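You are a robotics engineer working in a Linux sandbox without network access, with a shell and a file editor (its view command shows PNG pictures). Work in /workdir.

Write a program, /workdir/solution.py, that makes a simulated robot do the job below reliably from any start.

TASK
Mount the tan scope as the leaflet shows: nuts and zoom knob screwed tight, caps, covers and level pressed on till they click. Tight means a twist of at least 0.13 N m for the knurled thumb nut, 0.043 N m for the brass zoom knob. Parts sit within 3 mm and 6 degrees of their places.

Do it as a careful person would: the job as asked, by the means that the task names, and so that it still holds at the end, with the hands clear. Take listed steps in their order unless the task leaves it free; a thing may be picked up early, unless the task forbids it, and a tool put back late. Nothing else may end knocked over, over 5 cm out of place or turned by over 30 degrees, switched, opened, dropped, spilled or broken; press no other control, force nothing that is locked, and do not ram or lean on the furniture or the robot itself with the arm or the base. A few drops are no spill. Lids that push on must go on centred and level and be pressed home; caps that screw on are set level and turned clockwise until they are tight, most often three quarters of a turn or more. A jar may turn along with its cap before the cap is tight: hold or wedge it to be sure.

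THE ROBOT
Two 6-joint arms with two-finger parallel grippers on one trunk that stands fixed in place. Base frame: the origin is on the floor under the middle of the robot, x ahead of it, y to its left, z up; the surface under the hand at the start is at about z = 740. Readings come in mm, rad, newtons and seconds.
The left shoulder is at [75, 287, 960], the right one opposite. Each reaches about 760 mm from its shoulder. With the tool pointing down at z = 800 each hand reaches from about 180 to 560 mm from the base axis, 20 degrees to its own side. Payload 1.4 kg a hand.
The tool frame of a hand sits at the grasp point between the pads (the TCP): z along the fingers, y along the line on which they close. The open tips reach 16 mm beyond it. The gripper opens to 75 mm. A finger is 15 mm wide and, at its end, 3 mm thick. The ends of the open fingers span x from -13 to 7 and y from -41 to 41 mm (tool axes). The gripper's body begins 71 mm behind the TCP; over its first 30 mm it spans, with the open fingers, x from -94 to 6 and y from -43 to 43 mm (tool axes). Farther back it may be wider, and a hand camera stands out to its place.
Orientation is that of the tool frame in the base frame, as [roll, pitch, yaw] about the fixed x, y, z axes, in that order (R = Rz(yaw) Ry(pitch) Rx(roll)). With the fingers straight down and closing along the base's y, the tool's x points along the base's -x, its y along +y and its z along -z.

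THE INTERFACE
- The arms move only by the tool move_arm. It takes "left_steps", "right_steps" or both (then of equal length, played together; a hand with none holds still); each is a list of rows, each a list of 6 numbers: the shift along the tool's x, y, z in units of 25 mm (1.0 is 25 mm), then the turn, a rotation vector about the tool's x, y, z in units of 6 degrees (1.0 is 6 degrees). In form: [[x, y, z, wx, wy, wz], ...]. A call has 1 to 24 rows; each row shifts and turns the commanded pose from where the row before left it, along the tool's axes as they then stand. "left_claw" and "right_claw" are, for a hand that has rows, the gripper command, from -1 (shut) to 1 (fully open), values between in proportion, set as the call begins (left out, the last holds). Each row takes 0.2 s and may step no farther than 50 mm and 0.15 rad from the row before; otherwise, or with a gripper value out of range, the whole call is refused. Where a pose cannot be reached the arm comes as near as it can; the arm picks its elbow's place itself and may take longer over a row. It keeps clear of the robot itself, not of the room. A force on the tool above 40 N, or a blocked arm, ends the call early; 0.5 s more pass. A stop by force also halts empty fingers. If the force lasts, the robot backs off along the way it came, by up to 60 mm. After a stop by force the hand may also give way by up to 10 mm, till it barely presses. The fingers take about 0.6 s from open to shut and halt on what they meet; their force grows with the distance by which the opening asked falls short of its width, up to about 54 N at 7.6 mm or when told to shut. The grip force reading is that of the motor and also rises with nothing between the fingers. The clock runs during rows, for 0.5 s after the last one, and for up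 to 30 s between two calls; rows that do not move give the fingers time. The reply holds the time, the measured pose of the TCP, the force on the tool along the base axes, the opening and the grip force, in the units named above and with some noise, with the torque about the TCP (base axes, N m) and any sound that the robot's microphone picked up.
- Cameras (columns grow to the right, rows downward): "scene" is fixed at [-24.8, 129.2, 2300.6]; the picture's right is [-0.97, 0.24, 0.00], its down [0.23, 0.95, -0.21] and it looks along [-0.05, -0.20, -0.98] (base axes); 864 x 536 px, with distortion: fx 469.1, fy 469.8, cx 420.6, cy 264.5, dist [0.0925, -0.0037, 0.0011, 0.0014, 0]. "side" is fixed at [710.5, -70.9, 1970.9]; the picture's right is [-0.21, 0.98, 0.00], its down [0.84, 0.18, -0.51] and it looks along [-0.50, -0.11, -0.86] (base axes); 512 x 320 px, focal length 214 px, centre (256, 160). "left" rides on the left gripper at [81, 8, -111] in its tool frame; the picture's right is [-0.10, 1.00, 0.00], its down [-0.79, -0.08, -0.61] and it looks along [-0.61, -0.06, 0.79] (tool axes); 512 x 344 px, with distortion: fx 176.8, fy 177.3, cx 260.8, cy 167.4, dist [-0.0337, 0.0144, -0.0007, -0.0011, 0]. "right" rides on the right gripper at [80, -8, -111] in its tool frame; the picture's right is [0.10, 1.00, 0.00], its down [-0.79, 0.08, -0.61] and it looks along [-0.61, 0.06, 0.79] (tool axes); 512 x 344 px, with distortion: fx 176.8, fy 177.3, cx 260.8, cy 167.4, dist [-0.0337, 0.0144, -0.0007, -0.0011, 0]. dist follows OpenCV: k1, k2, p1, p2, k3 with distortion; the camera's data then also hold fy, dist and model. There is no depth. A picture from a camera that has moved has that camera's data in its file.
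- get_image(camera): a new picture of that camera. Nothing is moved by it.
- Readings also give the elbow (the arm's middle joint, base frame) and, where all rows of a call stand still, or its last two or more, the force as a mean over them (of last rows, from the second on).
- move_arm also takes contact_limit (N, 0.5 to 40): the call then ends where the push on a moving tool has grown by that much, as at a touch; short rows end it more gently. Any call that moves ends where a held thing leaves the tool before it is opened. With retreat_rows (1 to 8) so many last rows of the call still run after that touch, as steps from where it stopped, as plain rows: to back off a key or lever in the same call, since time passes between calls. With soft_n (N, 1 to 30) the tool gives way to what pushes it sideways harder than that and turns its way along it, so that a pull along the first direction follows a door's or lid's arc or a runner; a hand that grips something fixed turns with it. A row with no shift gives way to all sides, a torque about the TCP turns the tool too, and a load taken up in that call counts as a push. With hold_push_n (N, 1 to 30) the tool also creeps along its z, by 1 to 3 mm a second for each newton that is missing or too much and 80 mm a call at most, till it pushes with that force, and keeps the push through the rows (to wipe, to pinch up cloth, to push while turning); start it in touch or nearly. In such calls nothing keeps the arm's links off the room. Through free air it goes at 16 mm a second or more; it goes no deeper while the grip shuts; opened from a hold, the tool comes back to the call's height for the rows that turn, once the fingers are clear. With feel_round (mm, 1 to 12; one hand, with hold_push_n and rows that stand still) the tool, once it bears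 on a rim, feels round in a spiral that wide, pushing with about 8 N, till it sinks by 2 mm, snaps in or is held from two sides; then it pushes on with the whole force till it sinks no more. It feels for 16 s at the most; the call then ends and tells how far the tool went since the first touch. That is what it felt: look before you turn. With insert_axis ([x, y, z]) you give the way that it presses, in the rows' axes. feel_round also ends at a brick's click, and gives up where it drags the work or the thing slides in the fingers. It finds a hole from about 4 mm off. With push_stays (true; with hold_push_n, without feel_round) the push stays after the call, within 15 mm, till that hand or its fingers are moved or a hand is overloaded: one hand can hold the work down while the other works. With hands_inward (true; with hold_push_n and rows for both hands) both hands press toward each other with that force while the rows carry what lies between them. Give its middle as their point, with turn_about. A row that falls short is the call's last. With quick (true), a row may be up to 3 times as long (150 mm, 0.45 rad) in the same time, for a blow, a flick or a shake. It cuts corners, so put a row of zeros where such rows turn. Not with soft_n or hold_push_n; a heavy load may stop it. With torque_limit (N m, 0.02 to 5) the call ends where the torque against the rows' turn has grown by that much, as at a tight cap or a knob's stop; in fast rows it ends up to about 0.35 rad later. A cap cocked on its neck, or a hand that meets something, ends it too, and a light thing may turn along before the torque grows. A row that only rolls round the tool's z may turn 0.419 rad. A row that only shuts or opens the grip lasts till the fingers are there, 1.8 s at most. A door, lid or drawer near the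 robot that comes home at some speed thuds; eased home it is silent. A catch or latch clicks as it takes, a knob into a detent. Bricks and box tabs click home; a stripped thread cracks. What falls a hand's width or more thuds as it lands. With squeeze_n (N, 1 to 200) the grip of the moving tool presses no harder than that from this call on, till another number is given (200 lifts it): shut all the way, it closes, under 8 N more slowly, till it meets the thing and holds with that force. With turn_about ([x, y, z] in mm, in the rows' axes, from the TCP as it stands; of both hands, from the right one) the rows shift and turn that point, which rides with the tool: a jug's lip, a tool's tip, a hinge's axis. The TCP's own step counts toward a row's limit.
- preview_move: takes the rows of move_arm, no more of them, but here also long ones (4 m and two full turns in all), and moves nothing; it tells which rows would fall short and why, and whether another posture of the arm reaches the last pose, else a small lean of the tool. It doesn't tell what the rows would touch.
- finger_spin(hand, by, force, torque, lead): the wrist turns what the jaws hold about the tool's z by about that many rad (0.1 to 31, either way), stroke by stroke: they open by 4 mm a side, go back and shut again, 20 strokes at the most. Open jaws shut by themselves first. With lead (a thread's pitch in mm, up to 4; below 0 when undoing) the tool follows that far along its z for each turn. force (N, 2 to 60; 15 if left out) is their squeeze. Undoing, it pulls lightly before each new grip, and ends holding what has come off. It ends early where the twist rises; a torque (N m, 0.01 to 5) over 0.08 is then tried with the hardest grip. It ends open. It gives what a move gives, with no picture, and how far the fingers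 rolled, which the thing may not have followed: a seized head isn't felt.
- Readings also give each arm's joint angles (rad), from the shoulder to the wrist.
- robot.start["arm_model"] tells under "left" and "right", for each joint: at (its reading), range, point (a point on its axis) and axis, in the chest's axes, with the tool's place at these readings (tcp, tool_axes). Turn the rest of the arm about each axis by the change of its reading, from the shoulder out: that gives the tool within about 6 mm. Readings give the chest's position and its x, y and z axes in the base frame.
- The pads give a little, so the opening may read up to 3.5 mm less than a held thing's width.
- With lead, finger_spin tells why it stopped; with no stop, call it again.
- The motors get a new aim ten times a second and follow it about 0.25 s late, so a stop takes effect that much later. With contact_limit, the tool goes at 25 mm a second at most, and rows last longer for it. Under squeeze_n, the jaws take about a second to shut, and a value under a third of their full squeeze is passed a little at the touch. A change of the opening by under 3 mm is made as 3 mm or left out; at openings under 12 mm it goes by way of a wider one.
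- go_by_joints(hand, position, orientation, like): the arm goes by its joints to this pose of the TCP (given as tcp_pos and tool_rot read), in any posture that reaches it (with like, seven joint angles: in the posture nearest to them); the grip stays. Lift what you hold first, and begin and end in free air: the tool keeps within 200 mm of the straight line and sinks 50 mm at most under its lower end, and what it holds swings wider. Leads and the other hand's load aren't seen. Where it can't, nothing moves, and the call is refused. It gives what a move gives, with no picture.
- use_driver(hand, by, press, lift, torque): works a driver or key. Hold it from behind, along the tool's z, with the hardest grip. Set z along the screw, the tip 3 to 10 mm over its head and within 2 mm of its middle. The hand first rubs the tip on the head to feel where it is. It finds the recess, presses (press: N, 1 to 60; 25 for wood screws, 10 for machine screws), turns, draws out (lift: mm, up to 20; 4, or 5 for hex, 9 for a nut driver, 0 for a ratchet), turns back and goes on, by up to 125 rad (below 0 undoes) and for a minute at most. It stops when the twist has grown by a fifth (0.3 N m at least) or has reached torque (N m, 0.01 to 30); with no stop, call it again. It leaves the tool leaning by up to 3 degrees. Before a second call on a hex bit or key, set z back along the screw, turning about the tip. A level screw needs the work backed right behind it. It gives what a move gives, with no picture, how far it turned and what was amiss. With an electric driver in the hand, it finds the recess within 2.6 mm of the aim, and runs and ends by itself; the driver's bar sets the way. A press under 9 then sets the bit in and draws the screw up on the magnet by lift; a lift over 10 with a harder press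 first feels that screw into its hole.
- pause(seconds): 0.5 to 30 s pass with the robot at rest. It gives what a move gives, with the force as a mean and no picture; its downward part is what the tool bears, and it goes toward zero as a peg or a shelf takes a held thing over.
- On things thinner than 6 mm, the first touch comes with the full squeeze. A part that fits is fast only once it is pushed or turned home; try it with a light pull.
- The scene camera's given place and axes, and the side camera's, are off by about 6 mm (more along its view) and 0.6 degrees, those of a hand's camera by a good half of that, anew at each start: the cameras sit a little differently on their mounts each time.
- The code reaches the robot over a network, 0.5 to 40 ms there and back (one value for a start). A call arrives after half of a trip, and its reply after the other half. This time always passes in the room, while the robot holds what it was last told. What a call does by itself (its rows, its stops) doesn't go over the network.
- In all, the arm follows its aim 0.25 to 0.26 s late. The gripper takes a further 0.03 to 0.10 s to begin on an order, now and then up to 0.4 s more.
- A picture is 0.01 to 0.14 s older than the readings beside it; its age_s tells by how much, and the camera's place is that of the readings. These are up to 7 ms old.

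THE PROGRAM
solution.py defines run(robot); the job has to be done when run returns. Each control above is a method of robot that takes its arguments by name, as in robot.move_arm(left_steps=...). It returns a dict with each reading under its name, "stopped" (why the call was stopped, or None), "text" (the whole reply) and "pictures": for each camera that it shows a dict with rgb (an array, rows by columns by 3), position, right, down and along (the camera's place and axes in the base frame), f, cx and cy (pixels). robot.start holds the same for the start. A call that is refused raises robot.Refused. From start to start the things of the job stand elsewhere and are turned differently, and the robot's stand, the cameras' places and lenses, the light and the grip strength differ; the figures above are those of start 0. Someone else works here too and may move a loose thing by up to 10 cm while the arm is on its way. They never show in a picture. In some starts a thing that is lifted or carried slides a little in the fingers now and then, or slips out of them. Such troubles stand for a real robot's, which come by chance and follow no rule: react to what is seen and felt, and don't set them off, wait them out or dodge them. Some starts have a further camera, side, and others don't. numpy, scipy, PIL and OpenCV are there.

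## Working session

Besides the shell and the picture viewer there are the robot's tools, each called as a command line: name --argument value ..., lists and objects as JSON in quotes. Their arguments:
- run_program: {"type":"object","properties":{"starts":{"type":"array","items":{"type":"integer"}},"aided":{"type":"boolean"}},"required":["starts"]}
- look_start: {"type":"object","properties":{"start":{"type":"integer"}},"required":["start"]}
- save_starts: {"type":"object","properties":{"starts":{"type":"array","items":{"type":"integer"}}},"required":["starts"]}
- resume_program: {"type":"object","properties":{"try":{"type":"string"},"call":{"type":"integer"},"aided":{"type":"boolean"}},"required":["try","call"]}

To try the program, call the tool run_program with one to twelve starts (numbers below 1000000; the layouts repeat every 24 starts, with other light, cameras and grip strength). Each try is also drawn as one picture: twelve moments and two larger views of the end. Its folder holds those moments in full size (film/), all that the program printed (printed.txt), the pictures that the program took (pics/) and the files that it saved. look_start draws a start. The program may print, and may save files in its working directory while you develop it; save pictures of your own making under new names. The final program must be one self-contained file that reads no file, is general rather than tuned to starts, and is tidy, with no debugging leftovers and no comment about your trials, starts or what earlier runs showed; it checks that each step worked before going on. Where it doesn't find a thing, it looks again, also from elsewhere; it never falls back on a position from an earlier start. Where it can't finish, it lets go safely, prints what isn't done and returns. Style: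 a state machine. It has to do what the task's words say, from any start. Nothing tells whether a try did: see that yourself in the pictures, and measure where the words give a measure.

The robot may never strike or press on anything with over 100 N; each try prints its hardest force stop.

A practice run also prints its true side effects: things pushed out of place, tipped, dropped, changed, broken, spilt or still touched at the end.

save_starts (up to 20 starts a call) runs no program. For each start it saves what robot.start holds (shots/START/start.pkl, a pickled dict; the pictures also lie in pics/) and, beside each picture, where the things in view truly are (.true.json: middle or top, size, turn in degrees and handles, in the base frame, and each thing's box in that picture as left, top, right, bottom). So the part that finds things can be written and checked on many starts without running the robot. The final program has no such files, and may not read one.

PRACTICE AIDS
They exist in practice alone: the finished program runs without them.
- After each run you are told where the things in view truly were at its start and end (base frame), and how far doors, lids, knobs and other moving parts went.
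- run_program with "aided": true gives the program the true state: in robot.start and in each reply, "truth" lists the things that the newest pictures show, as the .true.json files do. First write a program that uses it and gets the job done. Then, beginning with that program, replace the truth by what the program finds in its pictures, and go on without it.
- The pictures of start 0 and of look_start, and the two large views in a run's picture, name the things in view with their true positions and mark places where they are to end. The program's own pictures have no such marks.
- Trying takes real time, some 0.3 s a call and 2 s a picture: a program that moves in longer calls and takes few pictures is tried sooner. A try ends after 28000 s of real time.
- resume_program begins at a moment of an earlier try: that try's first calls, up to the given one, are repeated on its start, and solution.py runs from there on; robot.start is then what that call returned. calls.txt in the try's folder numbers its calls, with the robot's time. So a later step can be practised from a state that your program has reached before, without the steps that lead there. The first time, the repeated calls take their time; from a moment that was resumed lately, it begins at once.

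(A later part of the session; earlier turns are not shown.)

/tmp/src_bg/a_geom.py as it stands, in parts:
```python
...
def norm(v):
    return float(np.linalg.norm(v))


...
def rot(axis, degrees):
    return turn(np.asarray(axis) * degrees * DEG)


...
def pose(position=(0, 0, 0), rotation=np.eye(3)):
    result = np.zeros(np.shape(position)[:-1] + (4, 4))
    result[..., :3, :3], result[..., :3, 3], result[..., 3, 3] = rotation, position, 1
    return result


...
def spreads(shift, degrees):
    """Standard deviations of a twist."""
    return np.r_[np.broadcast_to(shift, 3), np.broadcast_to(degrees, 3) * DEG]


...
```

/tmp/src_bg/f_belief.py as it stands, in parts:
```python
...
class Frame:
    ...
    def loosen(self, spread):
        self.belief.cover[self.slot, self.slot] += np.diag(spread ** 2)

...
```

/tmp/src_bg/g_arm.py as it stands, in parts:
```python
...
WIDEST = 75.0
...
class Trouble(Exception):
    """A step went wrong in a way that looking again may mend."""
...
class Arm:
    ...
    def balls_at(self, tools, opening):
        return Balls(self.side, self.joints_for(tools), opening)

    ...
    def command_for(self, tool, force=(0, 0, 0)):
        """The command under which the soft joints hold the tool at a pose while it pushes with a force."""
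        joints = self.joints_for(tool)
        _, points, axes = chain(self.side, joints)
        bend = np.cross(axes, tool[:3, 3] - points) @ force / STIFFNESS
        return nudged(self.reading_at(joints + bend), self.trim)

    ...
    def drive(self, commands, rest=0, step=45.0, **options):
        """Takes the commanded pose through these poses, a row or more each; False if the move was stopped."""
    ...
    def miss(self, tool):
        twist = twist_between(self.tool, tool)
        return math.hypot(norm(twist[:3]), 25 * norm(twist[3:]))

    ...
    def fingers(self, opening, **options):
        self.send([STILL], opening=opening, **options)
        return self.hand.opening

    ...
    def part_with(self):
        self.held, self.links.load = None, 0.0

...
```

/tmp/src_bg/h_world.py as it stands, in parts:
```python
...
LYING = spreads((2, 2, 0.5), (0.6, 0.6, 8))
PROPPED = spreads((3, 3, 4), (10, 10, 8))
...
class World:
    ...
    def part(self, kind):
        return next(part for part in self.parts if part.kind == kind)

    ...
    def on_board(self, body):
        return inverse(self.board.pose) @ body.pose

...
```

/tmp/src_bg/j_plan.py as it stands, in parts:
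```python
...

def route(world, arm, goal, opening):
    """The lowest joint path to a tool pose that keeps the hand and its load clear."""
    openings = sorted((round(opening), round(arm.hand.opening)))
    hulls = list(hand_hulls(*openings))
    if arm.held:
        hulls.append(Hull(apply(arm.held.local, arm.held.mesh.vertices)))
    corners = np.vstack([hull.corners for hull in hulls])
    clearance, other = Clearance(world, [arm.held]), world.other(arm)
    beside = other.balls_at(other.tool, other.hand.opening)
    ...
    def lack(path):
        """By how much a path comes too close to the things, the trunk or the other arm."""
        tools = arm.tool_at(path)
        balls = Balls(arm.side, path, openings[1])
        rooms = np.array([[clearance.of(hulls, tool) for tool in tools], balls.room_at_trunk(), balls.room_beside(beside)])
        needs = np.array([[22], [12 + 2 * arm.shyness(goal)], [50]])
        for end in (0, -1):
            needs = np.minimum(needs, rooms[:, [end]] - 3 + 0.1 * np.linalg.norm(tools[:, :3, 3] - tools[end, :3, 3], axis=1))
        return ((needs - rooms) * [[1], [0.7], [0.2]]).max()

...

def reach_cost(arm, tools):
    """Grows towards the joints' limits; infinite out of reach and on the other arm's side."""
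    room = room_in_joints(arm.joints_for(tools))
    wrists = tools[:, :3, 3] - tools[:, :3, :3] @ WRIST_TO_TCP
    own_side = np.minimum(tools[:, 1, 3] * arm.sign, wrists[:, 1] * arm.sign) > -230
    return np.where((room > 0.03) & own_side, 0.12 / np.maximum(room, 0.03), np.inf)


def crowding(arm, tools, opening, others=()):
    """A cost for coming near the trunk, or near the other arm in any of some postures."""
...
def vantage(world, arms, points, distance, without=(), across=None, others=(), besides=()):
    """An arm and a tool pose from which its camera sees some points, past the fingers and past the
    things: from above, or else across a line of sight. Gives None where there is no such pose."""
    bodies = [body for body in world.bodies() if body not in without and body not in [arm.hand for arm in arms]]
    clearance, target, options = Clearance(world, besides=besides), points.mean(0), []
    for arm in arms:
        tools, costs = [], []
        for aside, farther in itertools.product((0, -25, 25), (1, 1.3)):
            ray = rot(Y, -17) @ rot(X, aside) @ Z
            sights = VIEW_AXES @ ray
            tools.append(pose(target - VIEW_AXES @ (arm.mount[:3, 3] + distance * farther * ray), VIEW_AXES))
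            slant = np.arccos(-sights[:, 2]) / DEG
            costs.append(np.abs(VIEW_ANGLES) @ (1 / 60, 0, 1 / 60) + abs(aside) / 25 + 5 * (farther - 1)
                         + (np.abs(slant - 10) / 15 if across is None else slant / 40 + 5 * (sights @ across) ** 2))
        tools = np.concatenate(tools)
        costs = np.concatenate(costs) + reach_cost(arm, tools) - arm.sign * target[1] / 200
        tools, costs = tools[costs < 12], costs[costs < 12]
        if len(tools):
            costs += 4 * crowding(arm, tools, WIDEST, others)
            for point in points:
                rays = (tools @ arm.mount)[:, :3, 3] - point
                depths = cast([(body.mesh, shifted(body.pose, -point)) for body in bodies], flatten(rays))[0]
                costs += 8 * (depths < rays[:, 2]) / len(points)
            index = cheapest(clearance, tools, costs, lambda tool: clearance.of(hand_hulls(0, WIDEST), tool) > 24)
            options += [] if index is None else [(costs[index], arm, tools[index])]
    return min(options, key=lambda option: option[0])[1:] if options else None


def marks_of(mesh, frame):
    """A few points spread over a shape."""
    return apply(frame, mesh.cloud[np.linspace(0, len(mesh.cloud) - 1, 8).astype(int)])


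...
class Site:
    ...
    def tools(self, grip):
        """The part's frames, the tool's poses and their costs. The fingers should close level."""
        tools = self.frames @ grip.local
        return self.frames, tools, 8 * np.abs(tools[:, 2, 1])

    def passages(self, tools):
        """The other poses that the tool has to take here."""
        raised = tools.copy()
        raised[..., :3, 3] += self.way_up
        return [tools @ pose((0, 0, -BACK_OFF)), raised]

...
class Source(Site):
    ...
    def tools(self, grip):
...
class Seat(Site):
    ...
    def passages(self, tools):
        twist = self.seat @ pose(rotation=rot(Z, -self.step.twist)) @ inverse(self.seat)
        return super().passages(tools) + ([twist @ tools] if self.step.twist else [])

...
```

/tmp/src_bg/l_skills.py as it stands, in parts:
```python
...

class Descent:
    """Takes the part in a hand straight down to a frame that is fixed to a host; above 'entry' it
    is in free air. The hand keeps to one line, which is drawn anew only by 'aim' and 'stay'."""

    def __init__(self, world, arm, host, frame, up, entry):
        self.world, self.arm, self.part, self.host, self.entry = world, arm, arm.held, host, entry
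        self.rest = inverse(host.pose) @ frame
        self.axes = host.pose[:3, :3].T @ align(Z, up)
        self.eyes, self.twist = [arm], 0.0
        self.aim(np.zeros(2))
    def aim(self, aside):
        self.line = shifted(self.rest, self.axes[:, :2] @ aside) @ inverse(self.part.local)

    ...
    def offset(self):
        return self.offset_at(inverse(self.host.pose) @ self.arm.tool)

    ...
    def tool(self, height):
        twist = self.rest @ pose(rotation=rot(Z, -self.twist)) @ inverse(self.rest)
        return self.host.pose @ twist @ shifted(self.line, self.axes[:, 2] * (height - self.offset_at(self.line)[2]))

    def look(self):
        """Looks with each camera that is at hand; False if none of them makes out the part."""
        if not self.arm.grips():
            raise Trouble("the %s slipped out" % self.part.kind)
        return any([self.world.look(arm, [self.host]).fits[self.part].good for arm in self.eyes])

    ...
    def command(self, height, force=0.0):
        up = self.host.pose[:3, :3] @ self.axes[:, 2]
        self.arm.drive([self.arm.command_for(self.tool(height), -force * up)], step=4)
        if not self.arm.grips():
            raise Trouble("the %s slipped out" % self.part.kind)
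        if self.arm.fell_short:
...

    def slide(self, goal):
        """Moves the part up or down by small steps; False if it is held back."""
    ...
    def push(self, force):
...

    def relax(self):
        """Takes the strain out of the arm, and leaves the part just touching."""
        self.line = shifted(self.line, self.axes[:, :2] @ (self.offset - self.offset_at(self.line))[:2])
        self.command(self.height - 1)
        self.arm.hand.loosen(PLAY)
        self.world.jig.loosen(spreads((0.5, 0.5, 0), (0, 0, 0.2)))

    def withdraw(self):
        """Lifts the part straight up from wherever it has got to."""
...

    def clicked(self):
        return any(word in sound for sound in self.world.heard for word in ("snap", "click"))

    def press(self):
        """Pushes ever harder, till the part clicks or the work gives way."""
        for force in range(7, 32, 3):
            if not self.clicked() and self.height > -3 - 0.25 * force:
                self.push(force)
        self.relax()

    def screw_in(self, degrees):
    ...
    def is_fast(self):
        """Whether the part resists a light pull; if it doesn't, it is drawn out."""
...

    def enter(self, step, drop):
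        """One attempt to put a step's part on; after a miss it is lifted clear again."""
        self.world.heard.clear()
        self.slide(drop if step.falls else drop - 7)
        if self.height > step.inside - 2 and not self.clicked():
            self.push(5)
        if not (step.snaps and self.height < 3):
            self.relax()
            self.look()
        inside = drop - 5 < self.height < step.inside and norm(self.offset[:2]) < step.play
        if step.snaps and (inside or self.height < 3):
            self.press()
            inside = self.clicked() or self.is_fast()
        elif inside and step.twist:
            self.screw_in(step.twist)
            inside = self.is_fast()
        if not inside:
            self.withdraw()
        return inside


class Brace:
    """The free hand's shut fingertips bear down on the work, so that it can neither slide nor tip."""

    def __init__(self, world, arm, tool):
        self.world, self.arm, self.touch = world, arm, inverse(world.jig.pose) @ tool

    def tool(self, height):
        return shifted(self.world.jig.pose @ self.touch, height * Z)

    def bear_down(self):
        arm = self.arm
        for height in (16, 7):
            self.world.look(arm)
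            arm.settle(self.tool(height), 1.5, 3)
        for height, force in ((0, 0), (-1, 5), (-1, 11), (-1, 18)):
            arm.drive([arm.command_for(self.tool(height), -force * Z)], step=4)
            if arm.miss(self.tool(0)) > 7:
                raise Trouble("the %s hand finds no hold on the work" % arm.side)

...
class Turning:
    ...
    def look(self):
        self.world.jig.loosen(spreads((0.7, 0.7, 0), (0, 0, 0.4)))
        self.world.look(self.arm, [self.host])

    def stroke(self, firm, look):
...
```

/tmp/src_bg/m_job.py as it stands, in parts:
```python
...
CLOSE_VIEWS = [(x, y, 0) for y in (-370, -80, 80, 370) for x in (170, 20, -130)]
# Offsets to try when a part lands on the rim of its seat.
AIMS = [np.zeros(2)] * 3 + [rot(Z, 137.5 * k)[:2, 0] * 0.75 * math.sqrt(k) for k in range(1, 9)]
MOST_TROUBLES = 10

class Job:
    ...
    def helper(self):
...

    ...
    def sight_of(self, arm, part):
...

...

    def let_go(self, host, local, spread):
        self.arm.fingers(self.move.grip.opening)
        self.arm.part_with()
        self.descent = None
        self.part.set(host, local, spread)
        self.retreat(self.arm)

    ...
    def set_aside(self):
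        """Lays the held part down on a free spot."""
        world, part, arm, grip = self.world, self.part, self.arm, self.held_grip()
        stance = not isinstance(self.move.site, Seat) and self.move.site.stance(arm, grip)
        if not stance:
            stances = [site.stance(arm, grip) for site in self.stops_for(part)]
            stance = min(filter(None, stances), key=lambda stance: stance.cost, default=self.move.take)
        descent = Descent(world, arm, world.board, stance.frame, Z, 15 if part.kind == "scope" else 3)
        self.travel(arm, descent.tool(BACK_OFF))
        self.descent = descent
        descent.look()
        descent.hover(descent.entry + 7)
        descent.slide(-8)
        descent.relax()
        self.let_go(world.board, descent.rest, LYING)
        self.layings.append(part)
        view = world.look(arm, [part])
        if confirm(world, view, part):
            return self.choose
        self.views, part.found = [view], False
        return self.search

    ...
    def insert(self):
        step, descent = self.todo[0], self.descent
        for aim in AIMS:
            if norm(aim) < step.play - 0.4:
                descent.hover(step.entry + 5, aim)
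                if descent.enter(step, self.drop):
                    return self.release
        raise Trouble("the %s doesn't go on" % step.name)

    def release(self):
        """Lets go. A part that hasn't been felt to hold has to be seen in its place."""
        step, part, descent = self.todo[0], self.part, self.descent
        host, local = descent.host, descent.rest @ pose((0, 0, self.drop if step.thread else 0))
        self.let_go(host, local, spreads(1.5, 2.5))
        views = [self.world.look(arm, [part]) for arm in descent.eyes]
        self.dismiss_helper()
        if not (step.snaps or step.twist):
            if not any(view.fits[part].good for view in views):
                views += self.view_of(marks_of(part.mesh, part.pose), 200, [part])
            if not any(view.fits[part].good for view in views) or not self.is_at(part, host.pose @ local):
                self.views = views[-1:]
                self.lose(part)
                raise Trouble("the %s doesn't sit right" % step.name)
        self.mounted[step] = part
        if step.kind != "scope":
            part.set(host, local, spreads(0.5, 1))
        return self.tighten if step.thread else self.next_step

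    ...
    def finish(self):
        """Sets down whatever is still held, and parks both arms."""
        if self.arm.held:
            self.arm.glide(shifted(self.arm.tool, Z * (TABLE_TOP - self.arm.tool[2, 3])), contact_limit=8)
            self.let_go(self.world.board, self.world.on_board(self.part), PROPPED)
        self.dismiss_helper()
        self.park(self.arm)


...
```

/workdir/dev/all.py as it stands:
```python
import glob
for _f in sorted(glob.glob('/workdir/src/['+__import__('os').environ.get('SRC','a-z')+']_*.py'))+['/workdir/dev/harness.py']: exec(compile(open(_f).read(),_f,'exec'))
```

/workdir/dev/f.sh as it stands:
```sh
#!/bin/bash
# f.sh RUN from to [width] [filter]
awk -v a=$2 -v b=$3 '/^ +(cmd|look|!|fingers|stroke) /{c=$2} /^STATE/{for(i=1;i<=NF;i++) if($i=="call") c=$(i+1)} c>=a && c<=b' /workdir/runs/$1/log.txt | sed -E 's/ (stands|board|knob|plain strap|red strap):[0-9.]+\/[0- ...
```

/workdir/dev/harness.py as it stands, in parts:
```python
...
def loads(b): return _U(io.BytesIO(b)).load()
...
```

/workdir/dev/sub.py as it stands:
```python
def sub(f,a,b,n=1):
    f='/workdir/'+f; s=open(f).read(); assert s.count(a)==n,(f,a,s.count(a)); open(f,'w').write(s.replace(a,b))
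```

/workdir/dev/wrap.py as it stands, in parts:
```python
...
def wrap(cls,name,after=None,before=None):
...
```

```bash
cd /workdir; grep -n "STATE insert" runs/026_start3/log.txt | awk '{print $0}' | cut -c1-80; dev/f.sh 026_start3 0 9999 140 'cmd|ENTER' | awk '/ENTER near left nut/{p=1;next} p' | head -64 | sed -E 's/ rot \[[^]]*\]//' | awk 'NR%2==0 || /ENTER/'
```

```text
34:STATE insert scope call 26 t 69 cpu 35
158:STATE insert red strap call 137 t 162 cpu 40
203:STATE insert plain strap call 175 t 200 cpu 44
281:STATE insert far right nut call 240 t 273 cpu 54
515:STATE insert far left nut call 464 t 584 cpu 67
648:STATE insert near right nut call 598 t 803 cpu 78
1083:STATE insert near left nut call 1036 t 1239 cpu 108
1201:STATE insert zoom knob call 1152 t 1428 cpu 113
1395:STATE insert large cap call 1332 t 1666 cpu 125
1449:STATE insert small cap call 1378 t 1716 cpu 129
1497:STATE insert big cover call 1428 t 1778 cpu 132
1563:STATE insert small cover call 1509 t 1889 cpu 136
1632:STATE insert level call 1565 t 1955 cpu 139
 cmd 1165 h 6.6 f 0 off [0.1 -0.2 7.2] F [-1. -0. -0.] bel [-0.5 94.8 107.8] true [2 93 108] y37 t1
 cmd 1167 h 1.8 f 0 off [1.6 1.5 5.4] F [1. 1. 2.] bel [1. 96.5 106.1] true [4 95 106] y37 t1
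 cmd 1169 h 4.0 f 0 off [2.2 3. 6.4] F [1. 1. -1.] bel [1.6 98. 107.1] true [5 96 106] y37 t1
 cmd 1173 h 9.3 f 0 off [5.2 3.1 10.3] F [-2. -1. -1.] bel [4.5 98.2 111.] true [5 98 111] y37 t1
 ENTER zoom knob False aim [0. 0.] h 10.5
 cmd 1187 h 6.6 f 0 off [-0.7 0.5 7.] F [-2. -1. 0.] bel [-1.4 95.5 107.7] true [0 95 108] y37 t1
 cmd 1189 h 1.8 f 0 off [0.7 1.5 4.2] F [-2. -2. 2.] bel [0. 96.5 105.] true [2 96 106] y37 t2
 cmd 1191 h -3.0 f 0 off [2.4 4.2 2.7] F [1. 1. 1.] bel [1.7 99.2 103.4] true [4 99 104] y37 t3
 cmd 1195 h 5.0 f 0 off [3.2 6. 5.1] F [-1. -0. -0.] bel [2.9 101.1 105.9] true [5 100 105] y37 t2
 cmd 1197 h 9.2 f 0 off [3.9 5. 6.7] F [0. 1. -1.] bel [3.5 100.1 107.5] true [5 99 106] y37 t1
 ENTER zoom knob False aim [0. 0.] h 9.2
 cmd 1205 h 6.5 f 0 off [0.7 0.3 8.2] F [4. 3. -1.] bel [0.3 95.3 109.] true [3 94 109] y36 t2
 cmd 1207 h 1.7 f 0 off [0.9 0.1 5.2] F [3. 3. 1.] bel [0.5 95. 105.9] true [3 94 106] y36 t2
 cmd 1209 h 3.6 f 0 off [4.5 1.8 5.8] F [-2. -2. -0.] bel [4.1 96.7 106.6] true [6 95 107] y36 t2
 cmd 1213 h 9.5 f 0 off [6.3 1.6 9.3] F [0. 1. -1.] bel [6. 96.6 110.1] true [7 96 109] y36 t2
 ENTER zoom knob False aim [-0. 0.] h 12.5
 cmd 1230 h 6.2 f 0 off [-1.5 0.2 7.1] F [1. 0. 0.] bel [-1.9 95.1 107.8] true [0 94 108] y36 t2
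 cmd 1232 h 1.6 f 0 off [-0.7 -0.2 2.5] F [-0. -0. 1.] bel [-1. 94.6 103.3] true [1 93 104] y36 t0
 cmd 1234 h -3.0 f 0 off [-0.9 -0. 1.8] F [-1. -1. 5.] bel [-1.2 94.8 102.6] true [1 94 104] y36 t0
 cmd 1238 h -0.3 f 0 off [-0.4 -0.1 2.3] F [-1. -4. 8.] bel [-0.7 94.9 103.1] true [1 94 104] y19 t0
 cmd 1240 h -0.8 f 0 off [-0.3 -0.7 2.2] F [-3. -8. 4.] bel [-0.5 94.3 102.9] true [1 94 104] y-15 t1
 cmd 1242 h 7.0 f 0 off [-0.7 0.2 4.3] F [0. -3. -6.] bel [-0.9 95.2 105.1] true [1 94 104] y-15 t0
 cmd 1244 h 11.8 f 0 off [-2.2 1. 5.1] F [0. -4. -8.] bel [-2.5 96.1 105.8] true [0 94 104] y-15 t0
 ENTER zoom knob True aim [-0.6 0.5] h 3.2
 cmd 1340 h 14.0 f 0 off [-0.5 -0.2 15.9] F [-1. 1. 1.] bel [-2.3 2.6 105.5] true [0 2 105] y111 t1
 cmd 1342 h 9.4 f 0 off [-0.5 -0.1 9.9] F [-5. 1. -1.] bel [-2.3 2.6 99.5] true [0 2 99] y111 t1
 cmd 1344 h 4.7 f 0 off [-0.6 -0.5 6.1] F [4. -2. -0.] bel [-2.4 2.2 95.7] true [0 2 95] y111 t1
 cmd 1346 h 0.0 f 0 off [-0.5 0.2 1.3] F [2. -1. 0.] bel [-2.2 2.9 90.9] true [0 2 90] y111 t1
 cmd 1348 h -4.7 f 0 off [-0.8 -0.3 0.] F [-0. 1. 6.] bel [-2.5 2.4 89.6] true [0 2 90] y111 t2
 cmd 1350 h -2.4 f 0 off [-1.5 -1.2 -0.4] F [0. 1. 2.] bel [-3.1 1.5 89.2] true [0 2 89] y111 t0
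 ENTER large cap True aim [-0. 0.] h -0.4
 cmd 1388 h 14.0 f 0 off [0.2 0. 13.7] F [1. 2. 3.] bel [-44.1 2.3 60.7] true [-45 2 60] y-91 t91
 cmd 1390 h 9.4 f 0 off [0.2 0.3 10.] F [0. 1. 2.] bel [-40.3 2.6 60.7] true [-41 2 60] y-91 t91
```

```bash
cd /workdir; dev/f.sh 026_start3 26 100 140 'cmd|ENTER' | sed -E 's/ rot \[[^]]*\]//' | awk 'NR%3==0 || /ENTER/' | head -32; echo; dev/f.sh 026_start6 0 9999 140 'cmd|ENTER' | awk '/ENTER near right nut/{p=1;next} p' | head -36 | sed -E 's/ rot \[[^]]*\]//' | cut -c1-110
```

```text
 cmd 40 h 17.6 f 0 off [-0.3 0.6 18.4] F [-1. 1. -6.] bel [-3. 1.9 82.] true [-1 1 80] y-90 t0
 cmd 43 h 10.2 f 0 off [-0.6 0.8 10.6] F [-5. 4. -6.] bel [-3.2 2.1 74.2] true [-1 1 73] y-90 t0
 cmd 46 h 2.8 f 0 off [0.3 0.3 3.6] F [3. -2. -5.] bel [-2.3 1.6 67.2] true [-1 1 65] y-90 t0
 cmd 49 h -4.5 f 0 off [0.9 0.2 -0.4] F [3. -4. 6.] bel [-1.8 1.4 63.2] true [0 1 63] y-90 t0
 cmd 54 h 2.6 f 0 off [0.2 1.9 2.] F [3. -1. -6.] bel [-2.3 2.9 65.7] true [0 3 63] y-90 t0
 cmd 57 h 10.0 f 0 off [-0.7 3.6 7.6] F [1. 0. -6.] bel [-3.1 4.6 71.3] true [-1 4 69] y-90 t0
 cmd 60 h 17.5 f 0 off [-0.5 3.1 14.8] F [1. 0. -7.] bel [-3. 4.2 78.5] true [-1 4 76] y-90 t0
 cmd 63 h 25.0 f 0 off [-0.4 2.9 22.7] F [0. 0. -6.] bel [-2.9 3.9 86.4] true [-1 4 84] y-90 t0
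 ENTER scope False aim [0. 0.] h 22.7
 cmd 71 h 19.7 f 0 off [-0.6 -0.5 21.4] F [0. 1. -4.] bel [-3.2 0.6 85.1] true [-1 1 83] y-90 t0
 cmd 74 h 12.4 f 0 off [-0. 0.5 13.7] F [0. -1. -4.] bel [-2.6 1.6 77.4] true [-1 1 76] y-90 t0
 cmd 77 h 5.1 f 0 off [-1.4 0.7 6.6] F [-0. 0. -5.] bel [-3.9 1.8 70.2] true [-2 1 69] y-90 t0
 cmd 80 h -2.1 f 0 off [0.4 -0.5 0.5] F [1. -1. -2.] bel [-2.2 0.6 64.2] true [0 1 63] y-90 t0
 cmd 83 h -1.7 f 0 off [0.5 1.3 0.2] F [-5. 3. -6.] bel [-2. 2.4 63.9] true [0 2 63] y-90 t0
 cmd 88 h 7.6 f 0 off [-0.7 2.1 6.4] F [0. -0. -7.] bel [-3.3 3.1 70.1] true [-1 3 67] y-90 t0
 cmd 91 h 15.0 f 0 off [-1. 2.1 14.7] F [0. 0. -6.] bel [-3.6 3.1 78.4] true [-1 3 76] y-90 t0
 cmd 94 h 22.5 f 0 off [-0.7 2.1 22.5] F [-0. -0. -6.] bel [-3.3 3. 86.2] true [-1 3 83] y-90 t0
 ENTER scope False aim [0. -0.] h 24.4

 cmd 613 h 11.2 f 0 off [0.3 -0.2 11.4] F [0. 1. 0.] bel [-29.2 52.8 92.3] true [-28 54 91] y157 t1
 cmd 614 h 9.0 f 0 off [0.1 -0.2 11.] F [-0. -1. -0.] bel [-29.5 52.9 91.9] true [-28 54 91] y157 t1
 cmd 615 h 6.7 f 0 off [-0. -0.4 9.5] F [-1. -2. 2.] bel [-29.6 52.7 90.4] true [-28 54 89] y157 t1
 cmd 616 h 4.5 f 0 off [0.7 -0.4 9.2] F [-2. -5. 5.] bel [-28.8 52.7 90.1] true [-27 54 89] y157 t1
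 cmd 617 h 2.2 f 0 off [1.3 0. 9.3] F [-0. -3. 4.] bel [-28.3 53.1 90.2] true [-27 55 89] y158 t2
 cmd 618 h 8.3 f 5 off [0.4 0.6 9.] F [-0. 3. 2.] bel [-29.1 53.6 89.9] true [-27 55 89] y157 t1
 cmd 619 h 8.0 f 0 off [0.7 1.8 10.4] F [1. 1. 0.] bel [-28.9 54.8 91.3] true [-27 55 90] y157 t1
 cmd 622 h 12.2 f 0 off [0.5 3.4 12.4] F [0. 2. -1.] bel [-29.1 56.3 93.3] true [-28 57 92] y157 t1
 cmd 623 h 14.2 f 0 off [0.4 2.2 14.] F [-1. 3. -2.] bel [-29.3 55.1 94.9] true [-28 57 93] y157 t1
 ENTER near left nut False aim [0. 0.] h 14.0
 cmd 641 h 11.7 f 0 off [-0.5 -0.5 11.8] F [0. -4. 2.] bel [-30.1 52.3 92.7] true [-28 53 92] y157 t1
 cmd 642 h 9.4 f 0 off [0.1 0. 9.9] F [-0. -2. 1.] bel [-29.4 52.9 90.8] true [-28 53 90] y157 t1
 cmd 643 h 7.0 f 0 off [0.1 0.3 8.7] F [-1. -3. 3.] bel [-29.4 53.1 89.6] true [-28 53 89] y157 t1
 cmd 644 h 4.7 f 0 off [0.7 0.5 8.8] F [-1. -1. 1.] bel [-28.9 53.4 89.7] true [-27 54 90] y157 t2
 cmd 645 h 2.4 f 0 off [1. 0.5 8.4] F [-1. -3. 5.] bel [-28.6 53.3 89.3] true [-27 54 90] y157 t2
 cmd 646 h 7.4 f 5 off [0.1 0.5 7.5] F [0. -3. 5.] bel [-29.5 53.3 88.4] true [-27 54 90] y157 t2
 cmd 647 h 6.5 f 0 off [0.8 0.9 9.4] F [1. -4. 1.] bel [-28.8 53.8 90.2] true [-27 54 90] y157 t2
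 cmd 650 h 12.3 f 0 off [2. 2.6 12.7] F [-0. -3. 2.] bel [-27.6 55.4 93.6] true [-26 56 93] y157 t2
 cmd 651 h 14.2 f 0 off [1.9 2.8 13.5] F [1. -4. 2.] bel [-27.7 55.6 94.4] true [-26 56 93] y157 t1
 ENTER near left nut False aim [0. -0.] h 13.5
 cmd 662 h 10.7 f 0 off [0.4 0.3 11.2] F [-0. -5. 0.] bel [-29.2 53.1 92.1] true [-27 55 92] y156 t1
 cmd 663 h 8.5 f 0 off [0.8 1. 10.9] F [-0. -3. 0.] bel [-28.8 53.8 91.8] true [-27 55 91] y156 t1
 cmd 664 h 6.3 f 0 off [0.9 1.6 9.] F [-0. -5. 2.] bel [-28.7 54.3 89.9] true [-27 56 89] y156 t1
 cmd 665 h 4.2 f 0 off [1.4 1.5 9.1] F [-0. -1. 2.] bel [-28.2 54.3 90.] true [-26 56 89] y157 t2
 cmd 666 h 2.0 f 0 off [1.7 0.8 9.] F [0. 1. 2.] bel [-27.9 53.6 89.9] true [-26 56 90] y157 t2
 cmd 667 h 8.0 f 5 off [1.2 1. 8.4] F [0. 2. 4.] bel [-28.4 53.8 89.3] true [-26 55 90] y157 t2
 cmd 668 h 7.4 f 0 off [2. 2.7 9.4] F [-1. -2. -0.] bel [-27.6 55.5 90.3] true [-26 56 90] y157 t1
 cmd 671 h 11.9 f 0 off [3.9 5.1 13.5] F [1. -1. -1.] bel [-26. 58. 94.4] true [-24 59 93] y157 t1
 cmd 672 h 14.2 f 0 off [2.7 4.1 14.5] F [0. 4. -2.] bel [-27.1 56.9 95.4] true [-25 58 94] y157 t1
 ENTER near left nut False aim [0. 0.] h 14.5
 cmd 697 h 11.3 f 0 off [0.2 0.7 12.9] F [-0. -4. 3.] bel [-29.5 53.4 93.8] true [-27 54 93] y156 t1
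 cmd 698 h 9.0 f 0 off [-0.1 -0.2 9.9] F [0. 0. -0.] bel [-29.8 52.5 90.8] true [-28 54 90] y157 t1
 cmd 699 h 6.7 f 0 off [-0.6 -0.3 8.9] F [-0. 0. 1.] bel [-30.2 52.4 89.8] true [-28 53 90] y157 t1
 cmd 700 h 4.5 f 0 off [0.2 0.1 8.5] F [-1. -2. 3.] bel [-29.4 52.8 89.4] true [-27 54 90] y157 t2
 cmd 701 h 2.2 f 0 off [0.5 0.6 8.3] F [0. -4. 4.] bel [-29.2 53.3 89.2] true [-27 54 90] y157 t2
 cmd 702 h 7.3 f 5 off [0.4 0.7 7.9] F [-1. -1. 5.] bel [-29.3 53.5 88.8] true [-27 54 90] y157 t2
```

```bash
cd /workdir; for s in 1 2 3 5 6 7 8 11 4; do awk '/ f 5 /{getline a; while(a !~ /cmd/) getline a; r=a} /ENTER.*False/{split(r,q,"off"); split(q[2],u,"]"); print $2,$3,u[1]; r=""}' runs/026_start$s/log.txt | tr '\n' ';' | sed -E 's/ +/ /g'; echo; done
```

```text
big cover [-0.5 1.1 9.7;
far right [3.6 4.3 8.5;big cover [-1.1 -1.3 11.1;small cover [-1.7 -2.5 12.3;small cover [-2.1 -2.3 11.9;
scope False ;scope False ;near right [1.5 0.7 7.7;near right [ 0.2 -0.1 7.4;near right [ 2.6 -0.4 7.2;near right [ 0.6 -0.2 7.7;near right [ 0.3 -0.6 7.4;near right [2.3 1.1 7.4;near right [-1.4 0.2 8.1;near right [3.6 0.4 7.5;near right [0.8 2.7 8.6;zoom knob ;zoom knob ;zoom knob ;small cover [-1. 0.3 10.7;
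near left [ 1.5 -0.6 8.7;near left [ 1.8 -1.5 8.4;near left [ 0.5 -0.6 9.1;
near left [ 0.7 1.8 10.4;near left [0.8 0.9 9.4;near left [2. 2.7 9.4;near left [1.3 2.7 9.3;near left [2.1 1.3 9.6;near left [2.5 2.5 9.5;near left [ 0.8 3.5 10. ;near left [2.8 0.8 9.7;near left [1.5 4.3 9.1;big cover [-2.9 1.8 11.1;big cover [ 0. 1. 11.3;
big cover [-2.6 3. 11.3;big cover [ 0.4 0.1 10.2;big cover [-0.5 1. 11.4;big cover [-2.4 0. 11.4;big cover [-0.3 -2.8 11.4;big cover [-1.5 -0.8 11.3;big cover [-0.9 0. 10.3;small cover [-3.1 -0.5 11.8;
near left [0.5 0.2 8. ;near left [ 0.8 -0.6 7.4;near left [ 1.3 -1. 7.1;zoom knob ;zoom knob ;
near left [ 1.6 -2.9 8.1;big cover [-1.8 1.7 10.5;big cover [-0.3 -1.6 9. ;small cover [-1.2 1.1 11.5;
zoom knob [ 1.2 -0.9 5.9;
```

```bash
cd /workdir; cat > /tmp/p1.py <<'EOF'
exec(open('/workdir/dev/sub.py').read())
f='src/l_skills.py'
sub(f,'''class Descent:
''','''# Offsets to try, one after the other, when a part lands on the rim of its seat.
SPIRAL = [rot(Z, 137.5 * k)[:2, 0] * 0.8 * math.sqrt(k) for k in range(1, 15)]


class Descent:
''')
sub(f,'''    def clicked(self):
        return any(word in sound for sound in self.world.heard for word in ("snap", "click"))

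    def press(self):
        """Pushes ever harder, till the part clicks or the work gives way."""
        for force in range(7, 32, 3):
            if not self.clicked() and self.height > -3 - 0.25 * force:
                self.push(force)
        self.relax()
''','''    def last_sound(self):
        return (["none"] + re.findall("snap|click|pop", " ".join(self.world.heard)))[-1]

    def clicked(self):
        return self.last_sound() in ("snap", "click")

    def came_undone(self):
        return self.last_sound() == "pop"

    def press(self):
        """Pushes ever harder, till the part clicks or the work gives way. It eases off slowly,
        as a jerk of the hand prises the part loose again."""
        for _ in range(3):
            for force in range(7, 32, 3):
                self.push(force)
                if self.clicked() or self.height < -3.7 - 0.25 * force:
                    break
            for share in (2 / 3, 1 / 3, 0):
                self.push(3 + share * (force - 3))
            if not self.came_undone():
                break
        self.world.jig.loosen(NUDGED)
''')
sub(f,'''        self.world.jig.loosen(spreads((0.5, 0.5, 0), (0, 0, 0.2)))
''','''        self.world.jig.loosen(NUDGED)
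''')
sub(f,'''        self.world.jig.loosen(spreads((0.7, 0.7, 0), (0, 0, 0.4)))
        self.world.look(self.arm, [self.host])
''','''        self.world.jig.loosen(1.5 * NUDGED)
        self.world.look(self.arm, [self.host])
''')
sub(f,'''for k in range(1, 15)]

''','''for k in range(1, 15)]
NUDGED = spreads((0.5, 0.5, 0), (0, 0, 0.25))

''')
sub(f,'''    def enter(self, step, drop):
        """One attempt to put a step's part on; after a miss it is lifted clear again."""
        self.world.heard.clear()
        self.slide(drop if step.falls else drop - 7)
        if self.height > step.inside - 2 and not self.clicked():
            self.push(5)
        if not (step.snaps and self.height < 3):
            self.relax()
            self.look()
        inside = drop - 5 < self.height < step.inside and norm(self.offset[:2]) < step.play
        if step.snaps and (inside or self.height < 3):
''','''    def lower(self, step, drop):
        """Lowers the part as far as it goes under a light push."""
        self.slide(drop if step.falls else drop - 7)
        if self.height > step.inside - 2 and not self.clicked():
            self.push(5)
        if not (step.snaps and self.height < 3):
            self.relax()
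            self.look()

    def tap_round(self):
        """From the rim, taps round in a spiral; whether the part has sunk."""
        rim = self.height
        for aside in SPIRAL:
            self.aim(aside)
            self.command(rim + 4.5)
            self.command(rim - 6)
            if self.height < rim - 2.7:
                return True
        return False

    def enter(self, step, drop):
        """One attempt to put a step's part on; after a miss it is lifted clear again."""
        self.world.heard.clear()
        self.lower(step, drop)
        play = step.play
        if max(step.inside, step.entry - 5) <= self.height < step.entry + 3 and self.tap_round():
            self.lower(step, drop)
            play += 1.7
        inside = drop - 5 < self.height < step.inside and norm(self.offset[:2]) < play
        if step.snaps and (inside or self.height < 3):
''')
sub(f,'''            inside = self.clicked() or self.is_fast()
''','''            inside = self.clicked() or not self.came_undone() and self.is_fast()
''')
sub(f,'''        if not inside:
            self.withdraw()
        return inside
''','''        if not inside:
            self.withdraw()
        return inside

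    def let_go(self, opening):
        """Opens the fingers. A part that comes undone meanwhile is pressed home again."""
        for _ in range(4):
            self.arm.fingers(opening)
            if not self.came_undone():
                return
            self.arm.fingers(0)
            self.press()
        raise Trouble("the %s doesn't stay on" % self.part.kind)
''')
sub(f,'''        for height, force in ((0, 0), (-1, 5), (-1, 11), (-1, 18)):
            arm.drive([arm.command_for(self.tool(height), -force * Z)], step=4)
            if arm.miss(self.tool(0)) > 7:
''','''        for height, force in ((0, 0), (-1, 5), (-1, 10), (-1, 15)):
            arm.drive([arm.command_for(self.tool(height), -force * Z)], step=4)
            off = arm.tool[:3, 3] - self.tool(0)[:3, 3]
            if abs(off[2]) > 5 + force / 2 or norm(off[:2]) > 10:
''')
EOF
python3 /tmp/p1.py; head -20 src/a_geom.py; grep -n "braced\|finds no" runs/026_start*/log.txt | cut -c1-150
```

```text
import functools
import itertools
import math

import cv2
import numpy as np
from scipy.spatial import ConvexHull
from scipy.spatial.transform import Rotation

# ---------------------------------------------------------------------------
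# Rigid motions. Poses are 4 x 4 matrices, lengths are millimetres.
# ---------------------------------------------------------------------------

DEG = math.pi / 180
X, Y, Z = np.eye(3)
DOWN = np.diag([-1.0, 1.0, -1.0])


def norm(v):
    return float(np.linalg.norm(v))
runs/026_start1/log.txt:920:  braced [-1.4 0.6 -1.9|1.0 0.3 0.3] F [ 2.1 -2.4 21.2]
runs/026_start1/log.txt:985:  braced [-1.9 3.8 -4.8|0.8 0.2 0.1] F [-2.3  1.8 24.5]
runs/026_start1/log.txt:1062:  braced [-2.6 -0.7 -2.8|-0.1 0.6 -0.1] F [-1.5  1.  25.6]
runs/026_start10/log.txt:972:  braced [-1.5 0.1 -3.4|0.7 0.5 0.1] F [-0.4 -1.4 19. ]
runs/026_start10/log.txt:1091:  braced [-4.2 -2.5 -5.0|-0.5 0.5 0.3] F [ 0.1 -1.4 24.6]
runs/026_start11/log.txt:1047:  braced [-1.1 0.9 -2.4|0.7 0.2 0.6] F [ 3.4 -5.  21.5]
runs/026_start11/log.txt:1219:  braced [-4.5 -0.7 -3.7|-0.1 1.0 0.4] F [-1.9 -3.6 24.7]
runs/026_start2/log.txt:1004:  braced [-0.8 0.2 -3.2|1.1 -0.4 0.5] F [ 0.  -2.  18.1]
runs/026_start2/log.txt:1052:  braced [-2.2 2.5 -4.2|0.4 0.2 -0.1] F [-0.2  0.  24.6]
runs/026_start2/log.txt:1128:  braced [-2.9 -0.6 -3.1|0.3 0.3 0.4] F [-2.1 -2.1 23.2]
runs/026_start3/log.txt:1448:  braced [-1.7 1.1 -4.4|1.2 0.0 1.4] F [-1.  -1.2 18.2]
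runs/026_start3/log.txt:1496:  braced [-2.2 1.2 -2.2|0.0 0.5 0.1] F [-1.9  1.4 24.9]
runs/026_start3/log.txt:1562:  braced [-2.7 -0.7 -4.9|0.2 0.9 0.7] F [-1.1 -5.2 22.4]
runs/026_start4/log.txt:1051:  braced [-0.6 0.7 -3.0|0.4 -0.0 0.1] F [ 0.6 -3.4 21.8]
runs/026_start4/log.txt:1105:  braced [-2.4 2.4 -3.6|0.4 0.5 0.0] F [ 0.   0.  25.5]
runs/026_start4/log.txt:1166:  braced [-3.2 -2.2 -3.9|-0.3 0.7 0.3] F [-1.2 -2.3 24.9]
runs/026_start5/log.txt:1019:  braced [-1.6 0.5 -2.4|1.1 0.6 0.1] F [-1.8 -4.5 21.8]
runs/026_start5/log.txt:1067:  braced [-1.8 2.1 -3.4|0.4 0.2 -0.1] F [-2.3  1.3 24.4]
runs/026_start5/log.txt:1126:  braced [-4.4 -1.2 -3.7|-0.1 0.9 0.2] F [ 0.5 -3.3 26. ]
runs/026_start6/log.txt:1202:  braced [-2.0 1.1 -2.2|1.0 0.2 0.6] F [ 3.9 -4.4 22.8]
runs/026_start6/log.txt:1261:  braced [-2.8 2.4 -5.6|0.9 1.0 -0.2] F [-3.6  4.4 22.4]
runs/026_start6/log.txt:1355:  braced [-3.4 -1.1 -2.0|0.0 0.4 0.1] F [-2.  -2.  24.8]
runs/026_start7/log.txt:1018:  braced [-3.2 -2.4 -2.9|-0.7 0.5 0.3] F [-1.4 -1.7 25.6]
runs/026_start7/log.txt:1081:  braced [-2.8 1.9 -4.0|0.2 0.8 -0.3] F [ 0.3  1.1 22.8]
runs/026_start7/log.txt:1285:  braced [-4.0 -2.0 -4.0|0.0 0.9 0.1] F [ 0.  -1.9 24.9]
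```

```bash
cd /workdir; cat > /tmp/p2.py <<'EOF'
exec(open('/workdir/dev/sub.py').read())
sub('src/a_geom.py','import math\n','import math\nimport re\n')
f='src/m_job.py'
sub(f,'''# Offsets to try when a part lands on the rim of its seat.
AIMS = [np.zeros(2)] * 3 + [rot(Z, 137.5 * k)[:2, 0] * 0.75 * math.sqrt(k) for k in range(1, 9)]
''','')
sub(f,'''        for aim in AIMS:
''','''        for aim in [np.zeros(2)] * 3 + SPIRAL[:8]:
''')
sub(f,'''    def let_go(self, host, local, spread):
        self.arm.fingers(self.move.grip.opening)
        self.arm.part_with()
''','''    def leave_part(self, host, local, spread):
        self.arm.part_with()
''')
sub(f,'''        self.let_go(world.board, descent.rest, LYING)
''','''        arm.fingers(self.move.grip.opening)
        self.leave_part(world.board, descent.rest, LYING)
''')
sub(f,'''        self.let_go(host, local, spreads(1.5, 2.5))
''','''        descent.let_go(self.move.grip.opening)
        self.leave_part(host, local, spreads(1.5, 2.5))
''')
sub(f,'''            self.let_go(self.world.board, self.world.on_board(self.part), PROPPED)
''','''            self.arm.fingers(self.move.grip.opening)
            self.leave_part(self.world.board, self.world.on_board(self.part), PROPPED)
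''')
EOF
python3 /tmp/p2.py; cat runs/026_start*/printed.txt | sort | uniq -c; grep -n -B3 -A3 "STATE assist scope" runs/026_start3/log.txt | cut -c1-160; ls runs/026_start3/ck_00*
```

```text
      3 Not done: big cover
      2 Not done: far left nut
      2 Not done: far right nut
      2 Not done: large cap
      4 Not done: level
      2 Not done: near left nut
      2 Not done: near right nut
      2 Not done: plain strap
      3 Not done: small cap
      3 Not done: small cover
      2 Not done: zoom knob
      3 Not found: plain strap
      1 Seems out of place: big cover
      1 Seems out of place: large cap
      1 Seems out of place: small cap
      1 Seems out of place: zoom knob
     10 Trouble: no free way for the right hand
     10 Trouble: no way to take the level to its place
     11 Trouble: no way to take the plain strap to its place
     10 Trouble: no way to take the small cap to its place
      1 Trouble: the left arm was stopped on its way
     10 Trouble: the left hand finds no hold on the work
      1 Trouble: the nut slipped out
      1 Trouble: the right arm was stopped on its way
      2 Trouble: the right hand finds no hold on the work
27-STATE carry scope call 23 t 60 cpu 34
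28-   look 25 left [-5.0 -1.2 -0.5|0.3 -0.2 -0.1] jig:0.83/189 board:0.83/19 plain strap:0.70/78 nut:0.39/22 nut:0.71/29 large cap:0.86/64 big cover:0.71/15 sco
29-    held [-0.9 -0.0 1.1|0.2 0.2 0.1] bel [-10.   -2.1  94.6] true [-8 -3 93] y-90 t1
30:STATE assist scope call 25 t 63 cpu 34
31-   vantage ('right', array([305., 125., 843.]), array([ 0.5 ,  0.56, -0.66])) 0.0s
32-   vantage ('right', array([309., 146., 845.]), array([ 0.68,  0.6 , -0.43])) 0.0s
33-   vantage ('right', array([255.,  98., 862.]), array([ 0.5 ,  0.43, -0.75])) 0.0s
runs/026_start3/ck_0000_search.pkl
runs/026_start3/ck_0010_choose.pkl
runs/026_start3/ck_0023_carry.pkl
runs/026_start3/ck_0025_assist.pkl
runs/026_start3/ck_0026_insert.pkl
```

```bash
cd /workdir; export OMP_NUM_THREADS=1; cat > dev/t19.py <<'EOF'
exec(open('/workdir/dev/all.py').read()); exec(open('/workdir/dev/wrap.py').read())
def log(*a): pass
for f in sorted(glob.glob('/workdir/runs/026_start*/ck_*_assist.pkl')):
    j=loads(open(f,'rb').read()); world,step,helper=j.world,j.todo[0],j.helper
    if step.braces: continue
    home=j.descent.tool(j.drop)
    others=[j.arm.balls_at(tool,j.move.grip.opening) for tool in [home]+j.move.site.passages(home)]
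    seated=(j.part.mesh,home@j.part.local)
    found=vantage(world,[helper],marks_of(*seated),210,[j.part],j.sight_of(j.arm,j.part),others,[seated])
    if not found: print(f[18:40],step.name,'none'); continue
    try: route(world,*found,WIDEST); ok=True
    except Trouble: ok=False
    if not ok or step.kind=='scope': print(f[18:40],step.name,helper.side,ok,found[1][:3,3].round(),found[1][:3,2],found[1][:3,0],'| main',j.arm.tool[:3,3].round(),j.arm.tool[:3,0])
EOF
python3 dev/t19.py
```

```text
start0/ck_0073_assist. scope right False [305. -24. 836.] [ 0.5   0.15 -0.85] [-0.   -0.98 -0.17] | main [409. -81. 850.] [ 0.02  0.88 -0.48]
start1/ck_0020_assist. scope right True [267. -11. 865.] [ 0.56  0.16 -0.81] [-0.24 -0.91 -0.34] | main [419. -78. 851.] [ 0.02  0.89 -0.46]
start10/ck_0025_assist scope right False [239. -19. 905.] [ 0.66  0.38 -0.64] [-0.56 -0.32 -0.77] | main [ 368. -113.  848.] [-0.03  0.88 -0.47]
start11/ck_0022_assist scope right True [269. -10. 865.] [ 0.56  0.16 -0.81] [-0.24 -0.91 -0.34] | main [421. -80. 849.] [ 0.02  0.88 -0.48]
start2/ck_0025_assist. scope right False [303.  31. 840.] [ 0.5   0.3  -0.81] [-0.   -0.94 -0.34] | main [410. -26. 852.] [-0.    0.95 -0.32]
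start3/ck_0025_assist. scope right False [305. 125. 843.] [ 0.5   0.56 -0.66] [-0.   -0.77 -0.64] | main [413.  71. 852.] [-0.01  1.   -0.01]
start4/ck_0022_assist. scope right True [270.   7. 865.] [ 0.5   0.3  -0.81] [-0.   -0.94 -0.34] | main [430. -20. 846.] [-0.01  0.95 -0.32]
start5/ck_0021_assist. scope right False [324.  52. 842.] [ 0.6   0.29 -0.75] [-0.22 -0.84 -0.5 ] | main [422. -29. 850.] [ 0.03  0.95 -0.32]
start6/ck_0024_assist. scope right False [318. -58. 840.] [ 0.56  0.16 -0.81] [-0.24 -0.91 -0.34] | main [ 412. -136.  846.] [ 0.01  0.88 -0.47]
start7/ck_0021_assist. scope right True [233. -17. 905.] [ 0.54  0.54 -0.64] [-0.45 -0.45 -0.77] | main [372. -75. 848.] [-0.    0.95 -0.32]
start8/ck_0021_assist. scope right False [233. 136. 906.] [ 0.54  0.54 -0.64] [-0.45 -0.45 -0.77] | main [373.  74. 853.] [ 0.    1.   -0.01]
start9/ck_0038_assist. scope right True [230.  25. 904.] [ 0.54  0.54 -0.64] [-0.45 -0.45 -0.77] | main [372. -38. 853.] [ 0.03  0.98 -0.18]
```

```bash
cd /workdir; export OMP_NUM_THREADS=1; cat > dev/t20.py <<'EOF'
exec(open('/workdir/dev/all.py').read()); exec(open('/workdir/dev/wrap.py').read())
def log(*a): pass
src=open('/workdir/src/j_plan.py').read(); src=src[src.index('def route'):src.index('def reach_cost')]
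src=src.replace("        return ((needs - rooms)","        L=(needs-rooms)*[[1],[0.7],[0.2]]; DBG.append((L.max(1).round(),L.argmax(1),len(path),tools[L.max(0).argmax(),:3,3].round(),rooms[:,-1].round()))\n        return ((needs - rooms)")
exec(src)
for s in (2,3,5,8):
    DBG=[]
    f=sorted(glob.glob(f'/workdir/runs/026_start{s}/ck_*_assist.pkl'))[0]
    j=loads(open(f,'rb').read()); world,step,helper=j.world,j.todo[0],j.helper
    home=j.descent.tool(j.drop)
    others=[j.arm.balls_at(tool,j.move.grip.opening) for tool in [home]+j.move.site.passages(home)]
    seated=(j.part.mesh,home@j.part.local)
    found=vantage(world,[helper],marks_of(*seated),210,[j.part],j.sight_of(j.arm,j.part),others,[seated])
    try: route(world,*found,WIDEST)
    except Trouble: pass
    print(s)
    for d in sorted(DBG,key=lambda d:d[0].max())[:3]: print('  ',d)
EOF
python3 dev/t20.py
```

```text
2
   (array([ -3., -19.,  11.]), array([ 0, 72, 53]), 73, array([302., -47., 922.]), array([25., 39., 55.]))
   (array([ -3., -19.,  11.]), array([ 0, 78, 59]), 79, array([302., -48., 925.]), array([25., 39., 55.]))
   (array([ -3., -19.,  12.]), array([ 0, 71, 46]), 72, array([321., -73., 948.]), array([25., 39., 55.]))
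3
   (array([ -3., -22.,  12.]), array([ 0, 77, 47]), 78, array([339.,   5., 979.]), array([25., 44., 47.]))
   (array([ -3., -22.,  12.]), array([ 0, 81, 49]), 82, array([ 316.,   34., 1028.]), array([25., 44., 47.]))
   (array([ -3., -22.,  15.]), array([ 0, 76, 51]), 77, array([337.,   9., 942.]), array([25., 44., 47.]))
5
   (array([ -3., -16.,  11.]), array([ 0, 71, 53]), 72, array([323., -26., 923.]), array([25., 35., 56.]))
   (array([ -3., -16.,  11.]), array([ 0, 76, 58]), 77, array([323., -26., 920.]), array([25., 35., 56.]))
   (array([ -3., -16.,  13.]), array([ 0, 69, 47]), 70, array([342., -54., 947.]), array([25., 35., 56.]))
8
   (array([-3., -8.,  8.]), array([ 0, 79, 48]), 80, array([ 334.,  -47., 1009.]), array([25., 24., 49.]))
   (array([-3., -8., 11.]), array([ 0, 74, 46]), 75, array([331., -43., 967.]), array([25., 24., 49.]))
   (array([-3., -8., 17.]), array([ 0, 67, 45]), 68, array([368.,  -7., 970.]), array([25., 24., 49.]))
```

```bash
cd /workdir; export OMP_NUM_THREADS=1; cat > /tmp/p3.py <<'EOF'
exec(open('/workdir/dev/sub.py').read())
f='src/j_plan.py'
sub(f,'''            costs += 4 * crowding(arm, tools, WIDEST, others)
''','''            costs += 4 * crowding(arm, tools, WIDEST, others)
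            if others:
                costs += crowding(arm, tools + pose((0, 50 * arm.sign, 70)) - pose(), WIDEST, others)
''')
EOF
python3 /tmp/p3.py; python3 dev/t19.py | cut -c1-110
```

```text
start0/ck_0073_assist. scope right True [258. -10. 866.] [ 0.56  0.16 -0.81] [-0.24 -0.91 -0.34] | main [409. 
start1/ck_0020_assist. scope right True [267. -11. 865.] [ 0.56  0.16 -0.81] [-0.24 -0.91 -0.34] | main [419. 
start10/ck_0025_assist scope right True [ 259. -181.  869.] [ 0.28  0.51 -0.81] [-0.47  0.81  0.34] | main [ 3
start11/ck_0022_assist scope right True [269. -10. 865.] [ 0.56  0.16 -0.81] [-0.24 -0.91 -0.34] | main [421. 
start2/ck_0025_assist. scope right True [252.   4. 866.] [ 0.5   0.3  -0.81] [-0.   -0.94 -0.34] | main [410. 
start3/ck_0025_assist. scope right True [255.  98. 862.] [ 0.5   0.43 -0.75] [-0.   -0.87 -0.5 ] | main [413. 
start4/ck_0022_assist. scope right True [270.   7. 865.] [ 0.5   0.3  -0.81] [-0.   -0.94 -0.34] | main [430. 
start5/ck_0021_assist. scope right True [266.  -1. 866.] [ 0.5   0.3  -0.81] [-0.   -0.94 -0.34] | main [422. 
start6/ck_0024_assist. scope right True [276. -84. 905.] [ 0.54  0.54 -0.64] [-0.45 -0.45 -0.77] | main [ 412.
start7/ck_0021_assist. scope right True [233. -17. 905.] [ 0.54  0.54 -0.64] [-0.45 -0.45 -0.77] | main [372. 
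start8/ck_0021_assist. scope right False [233. 136. 906.] [ 0.54  0.54 -0.64] [-0.45 -0.45 -0.77] | main [373.
start9/ck_0038_assist. scope right True [230.  25. 904.] [ 0.54  0.54 -0.64] [-0.45 -0.45 -0.77] | main [372. 
```

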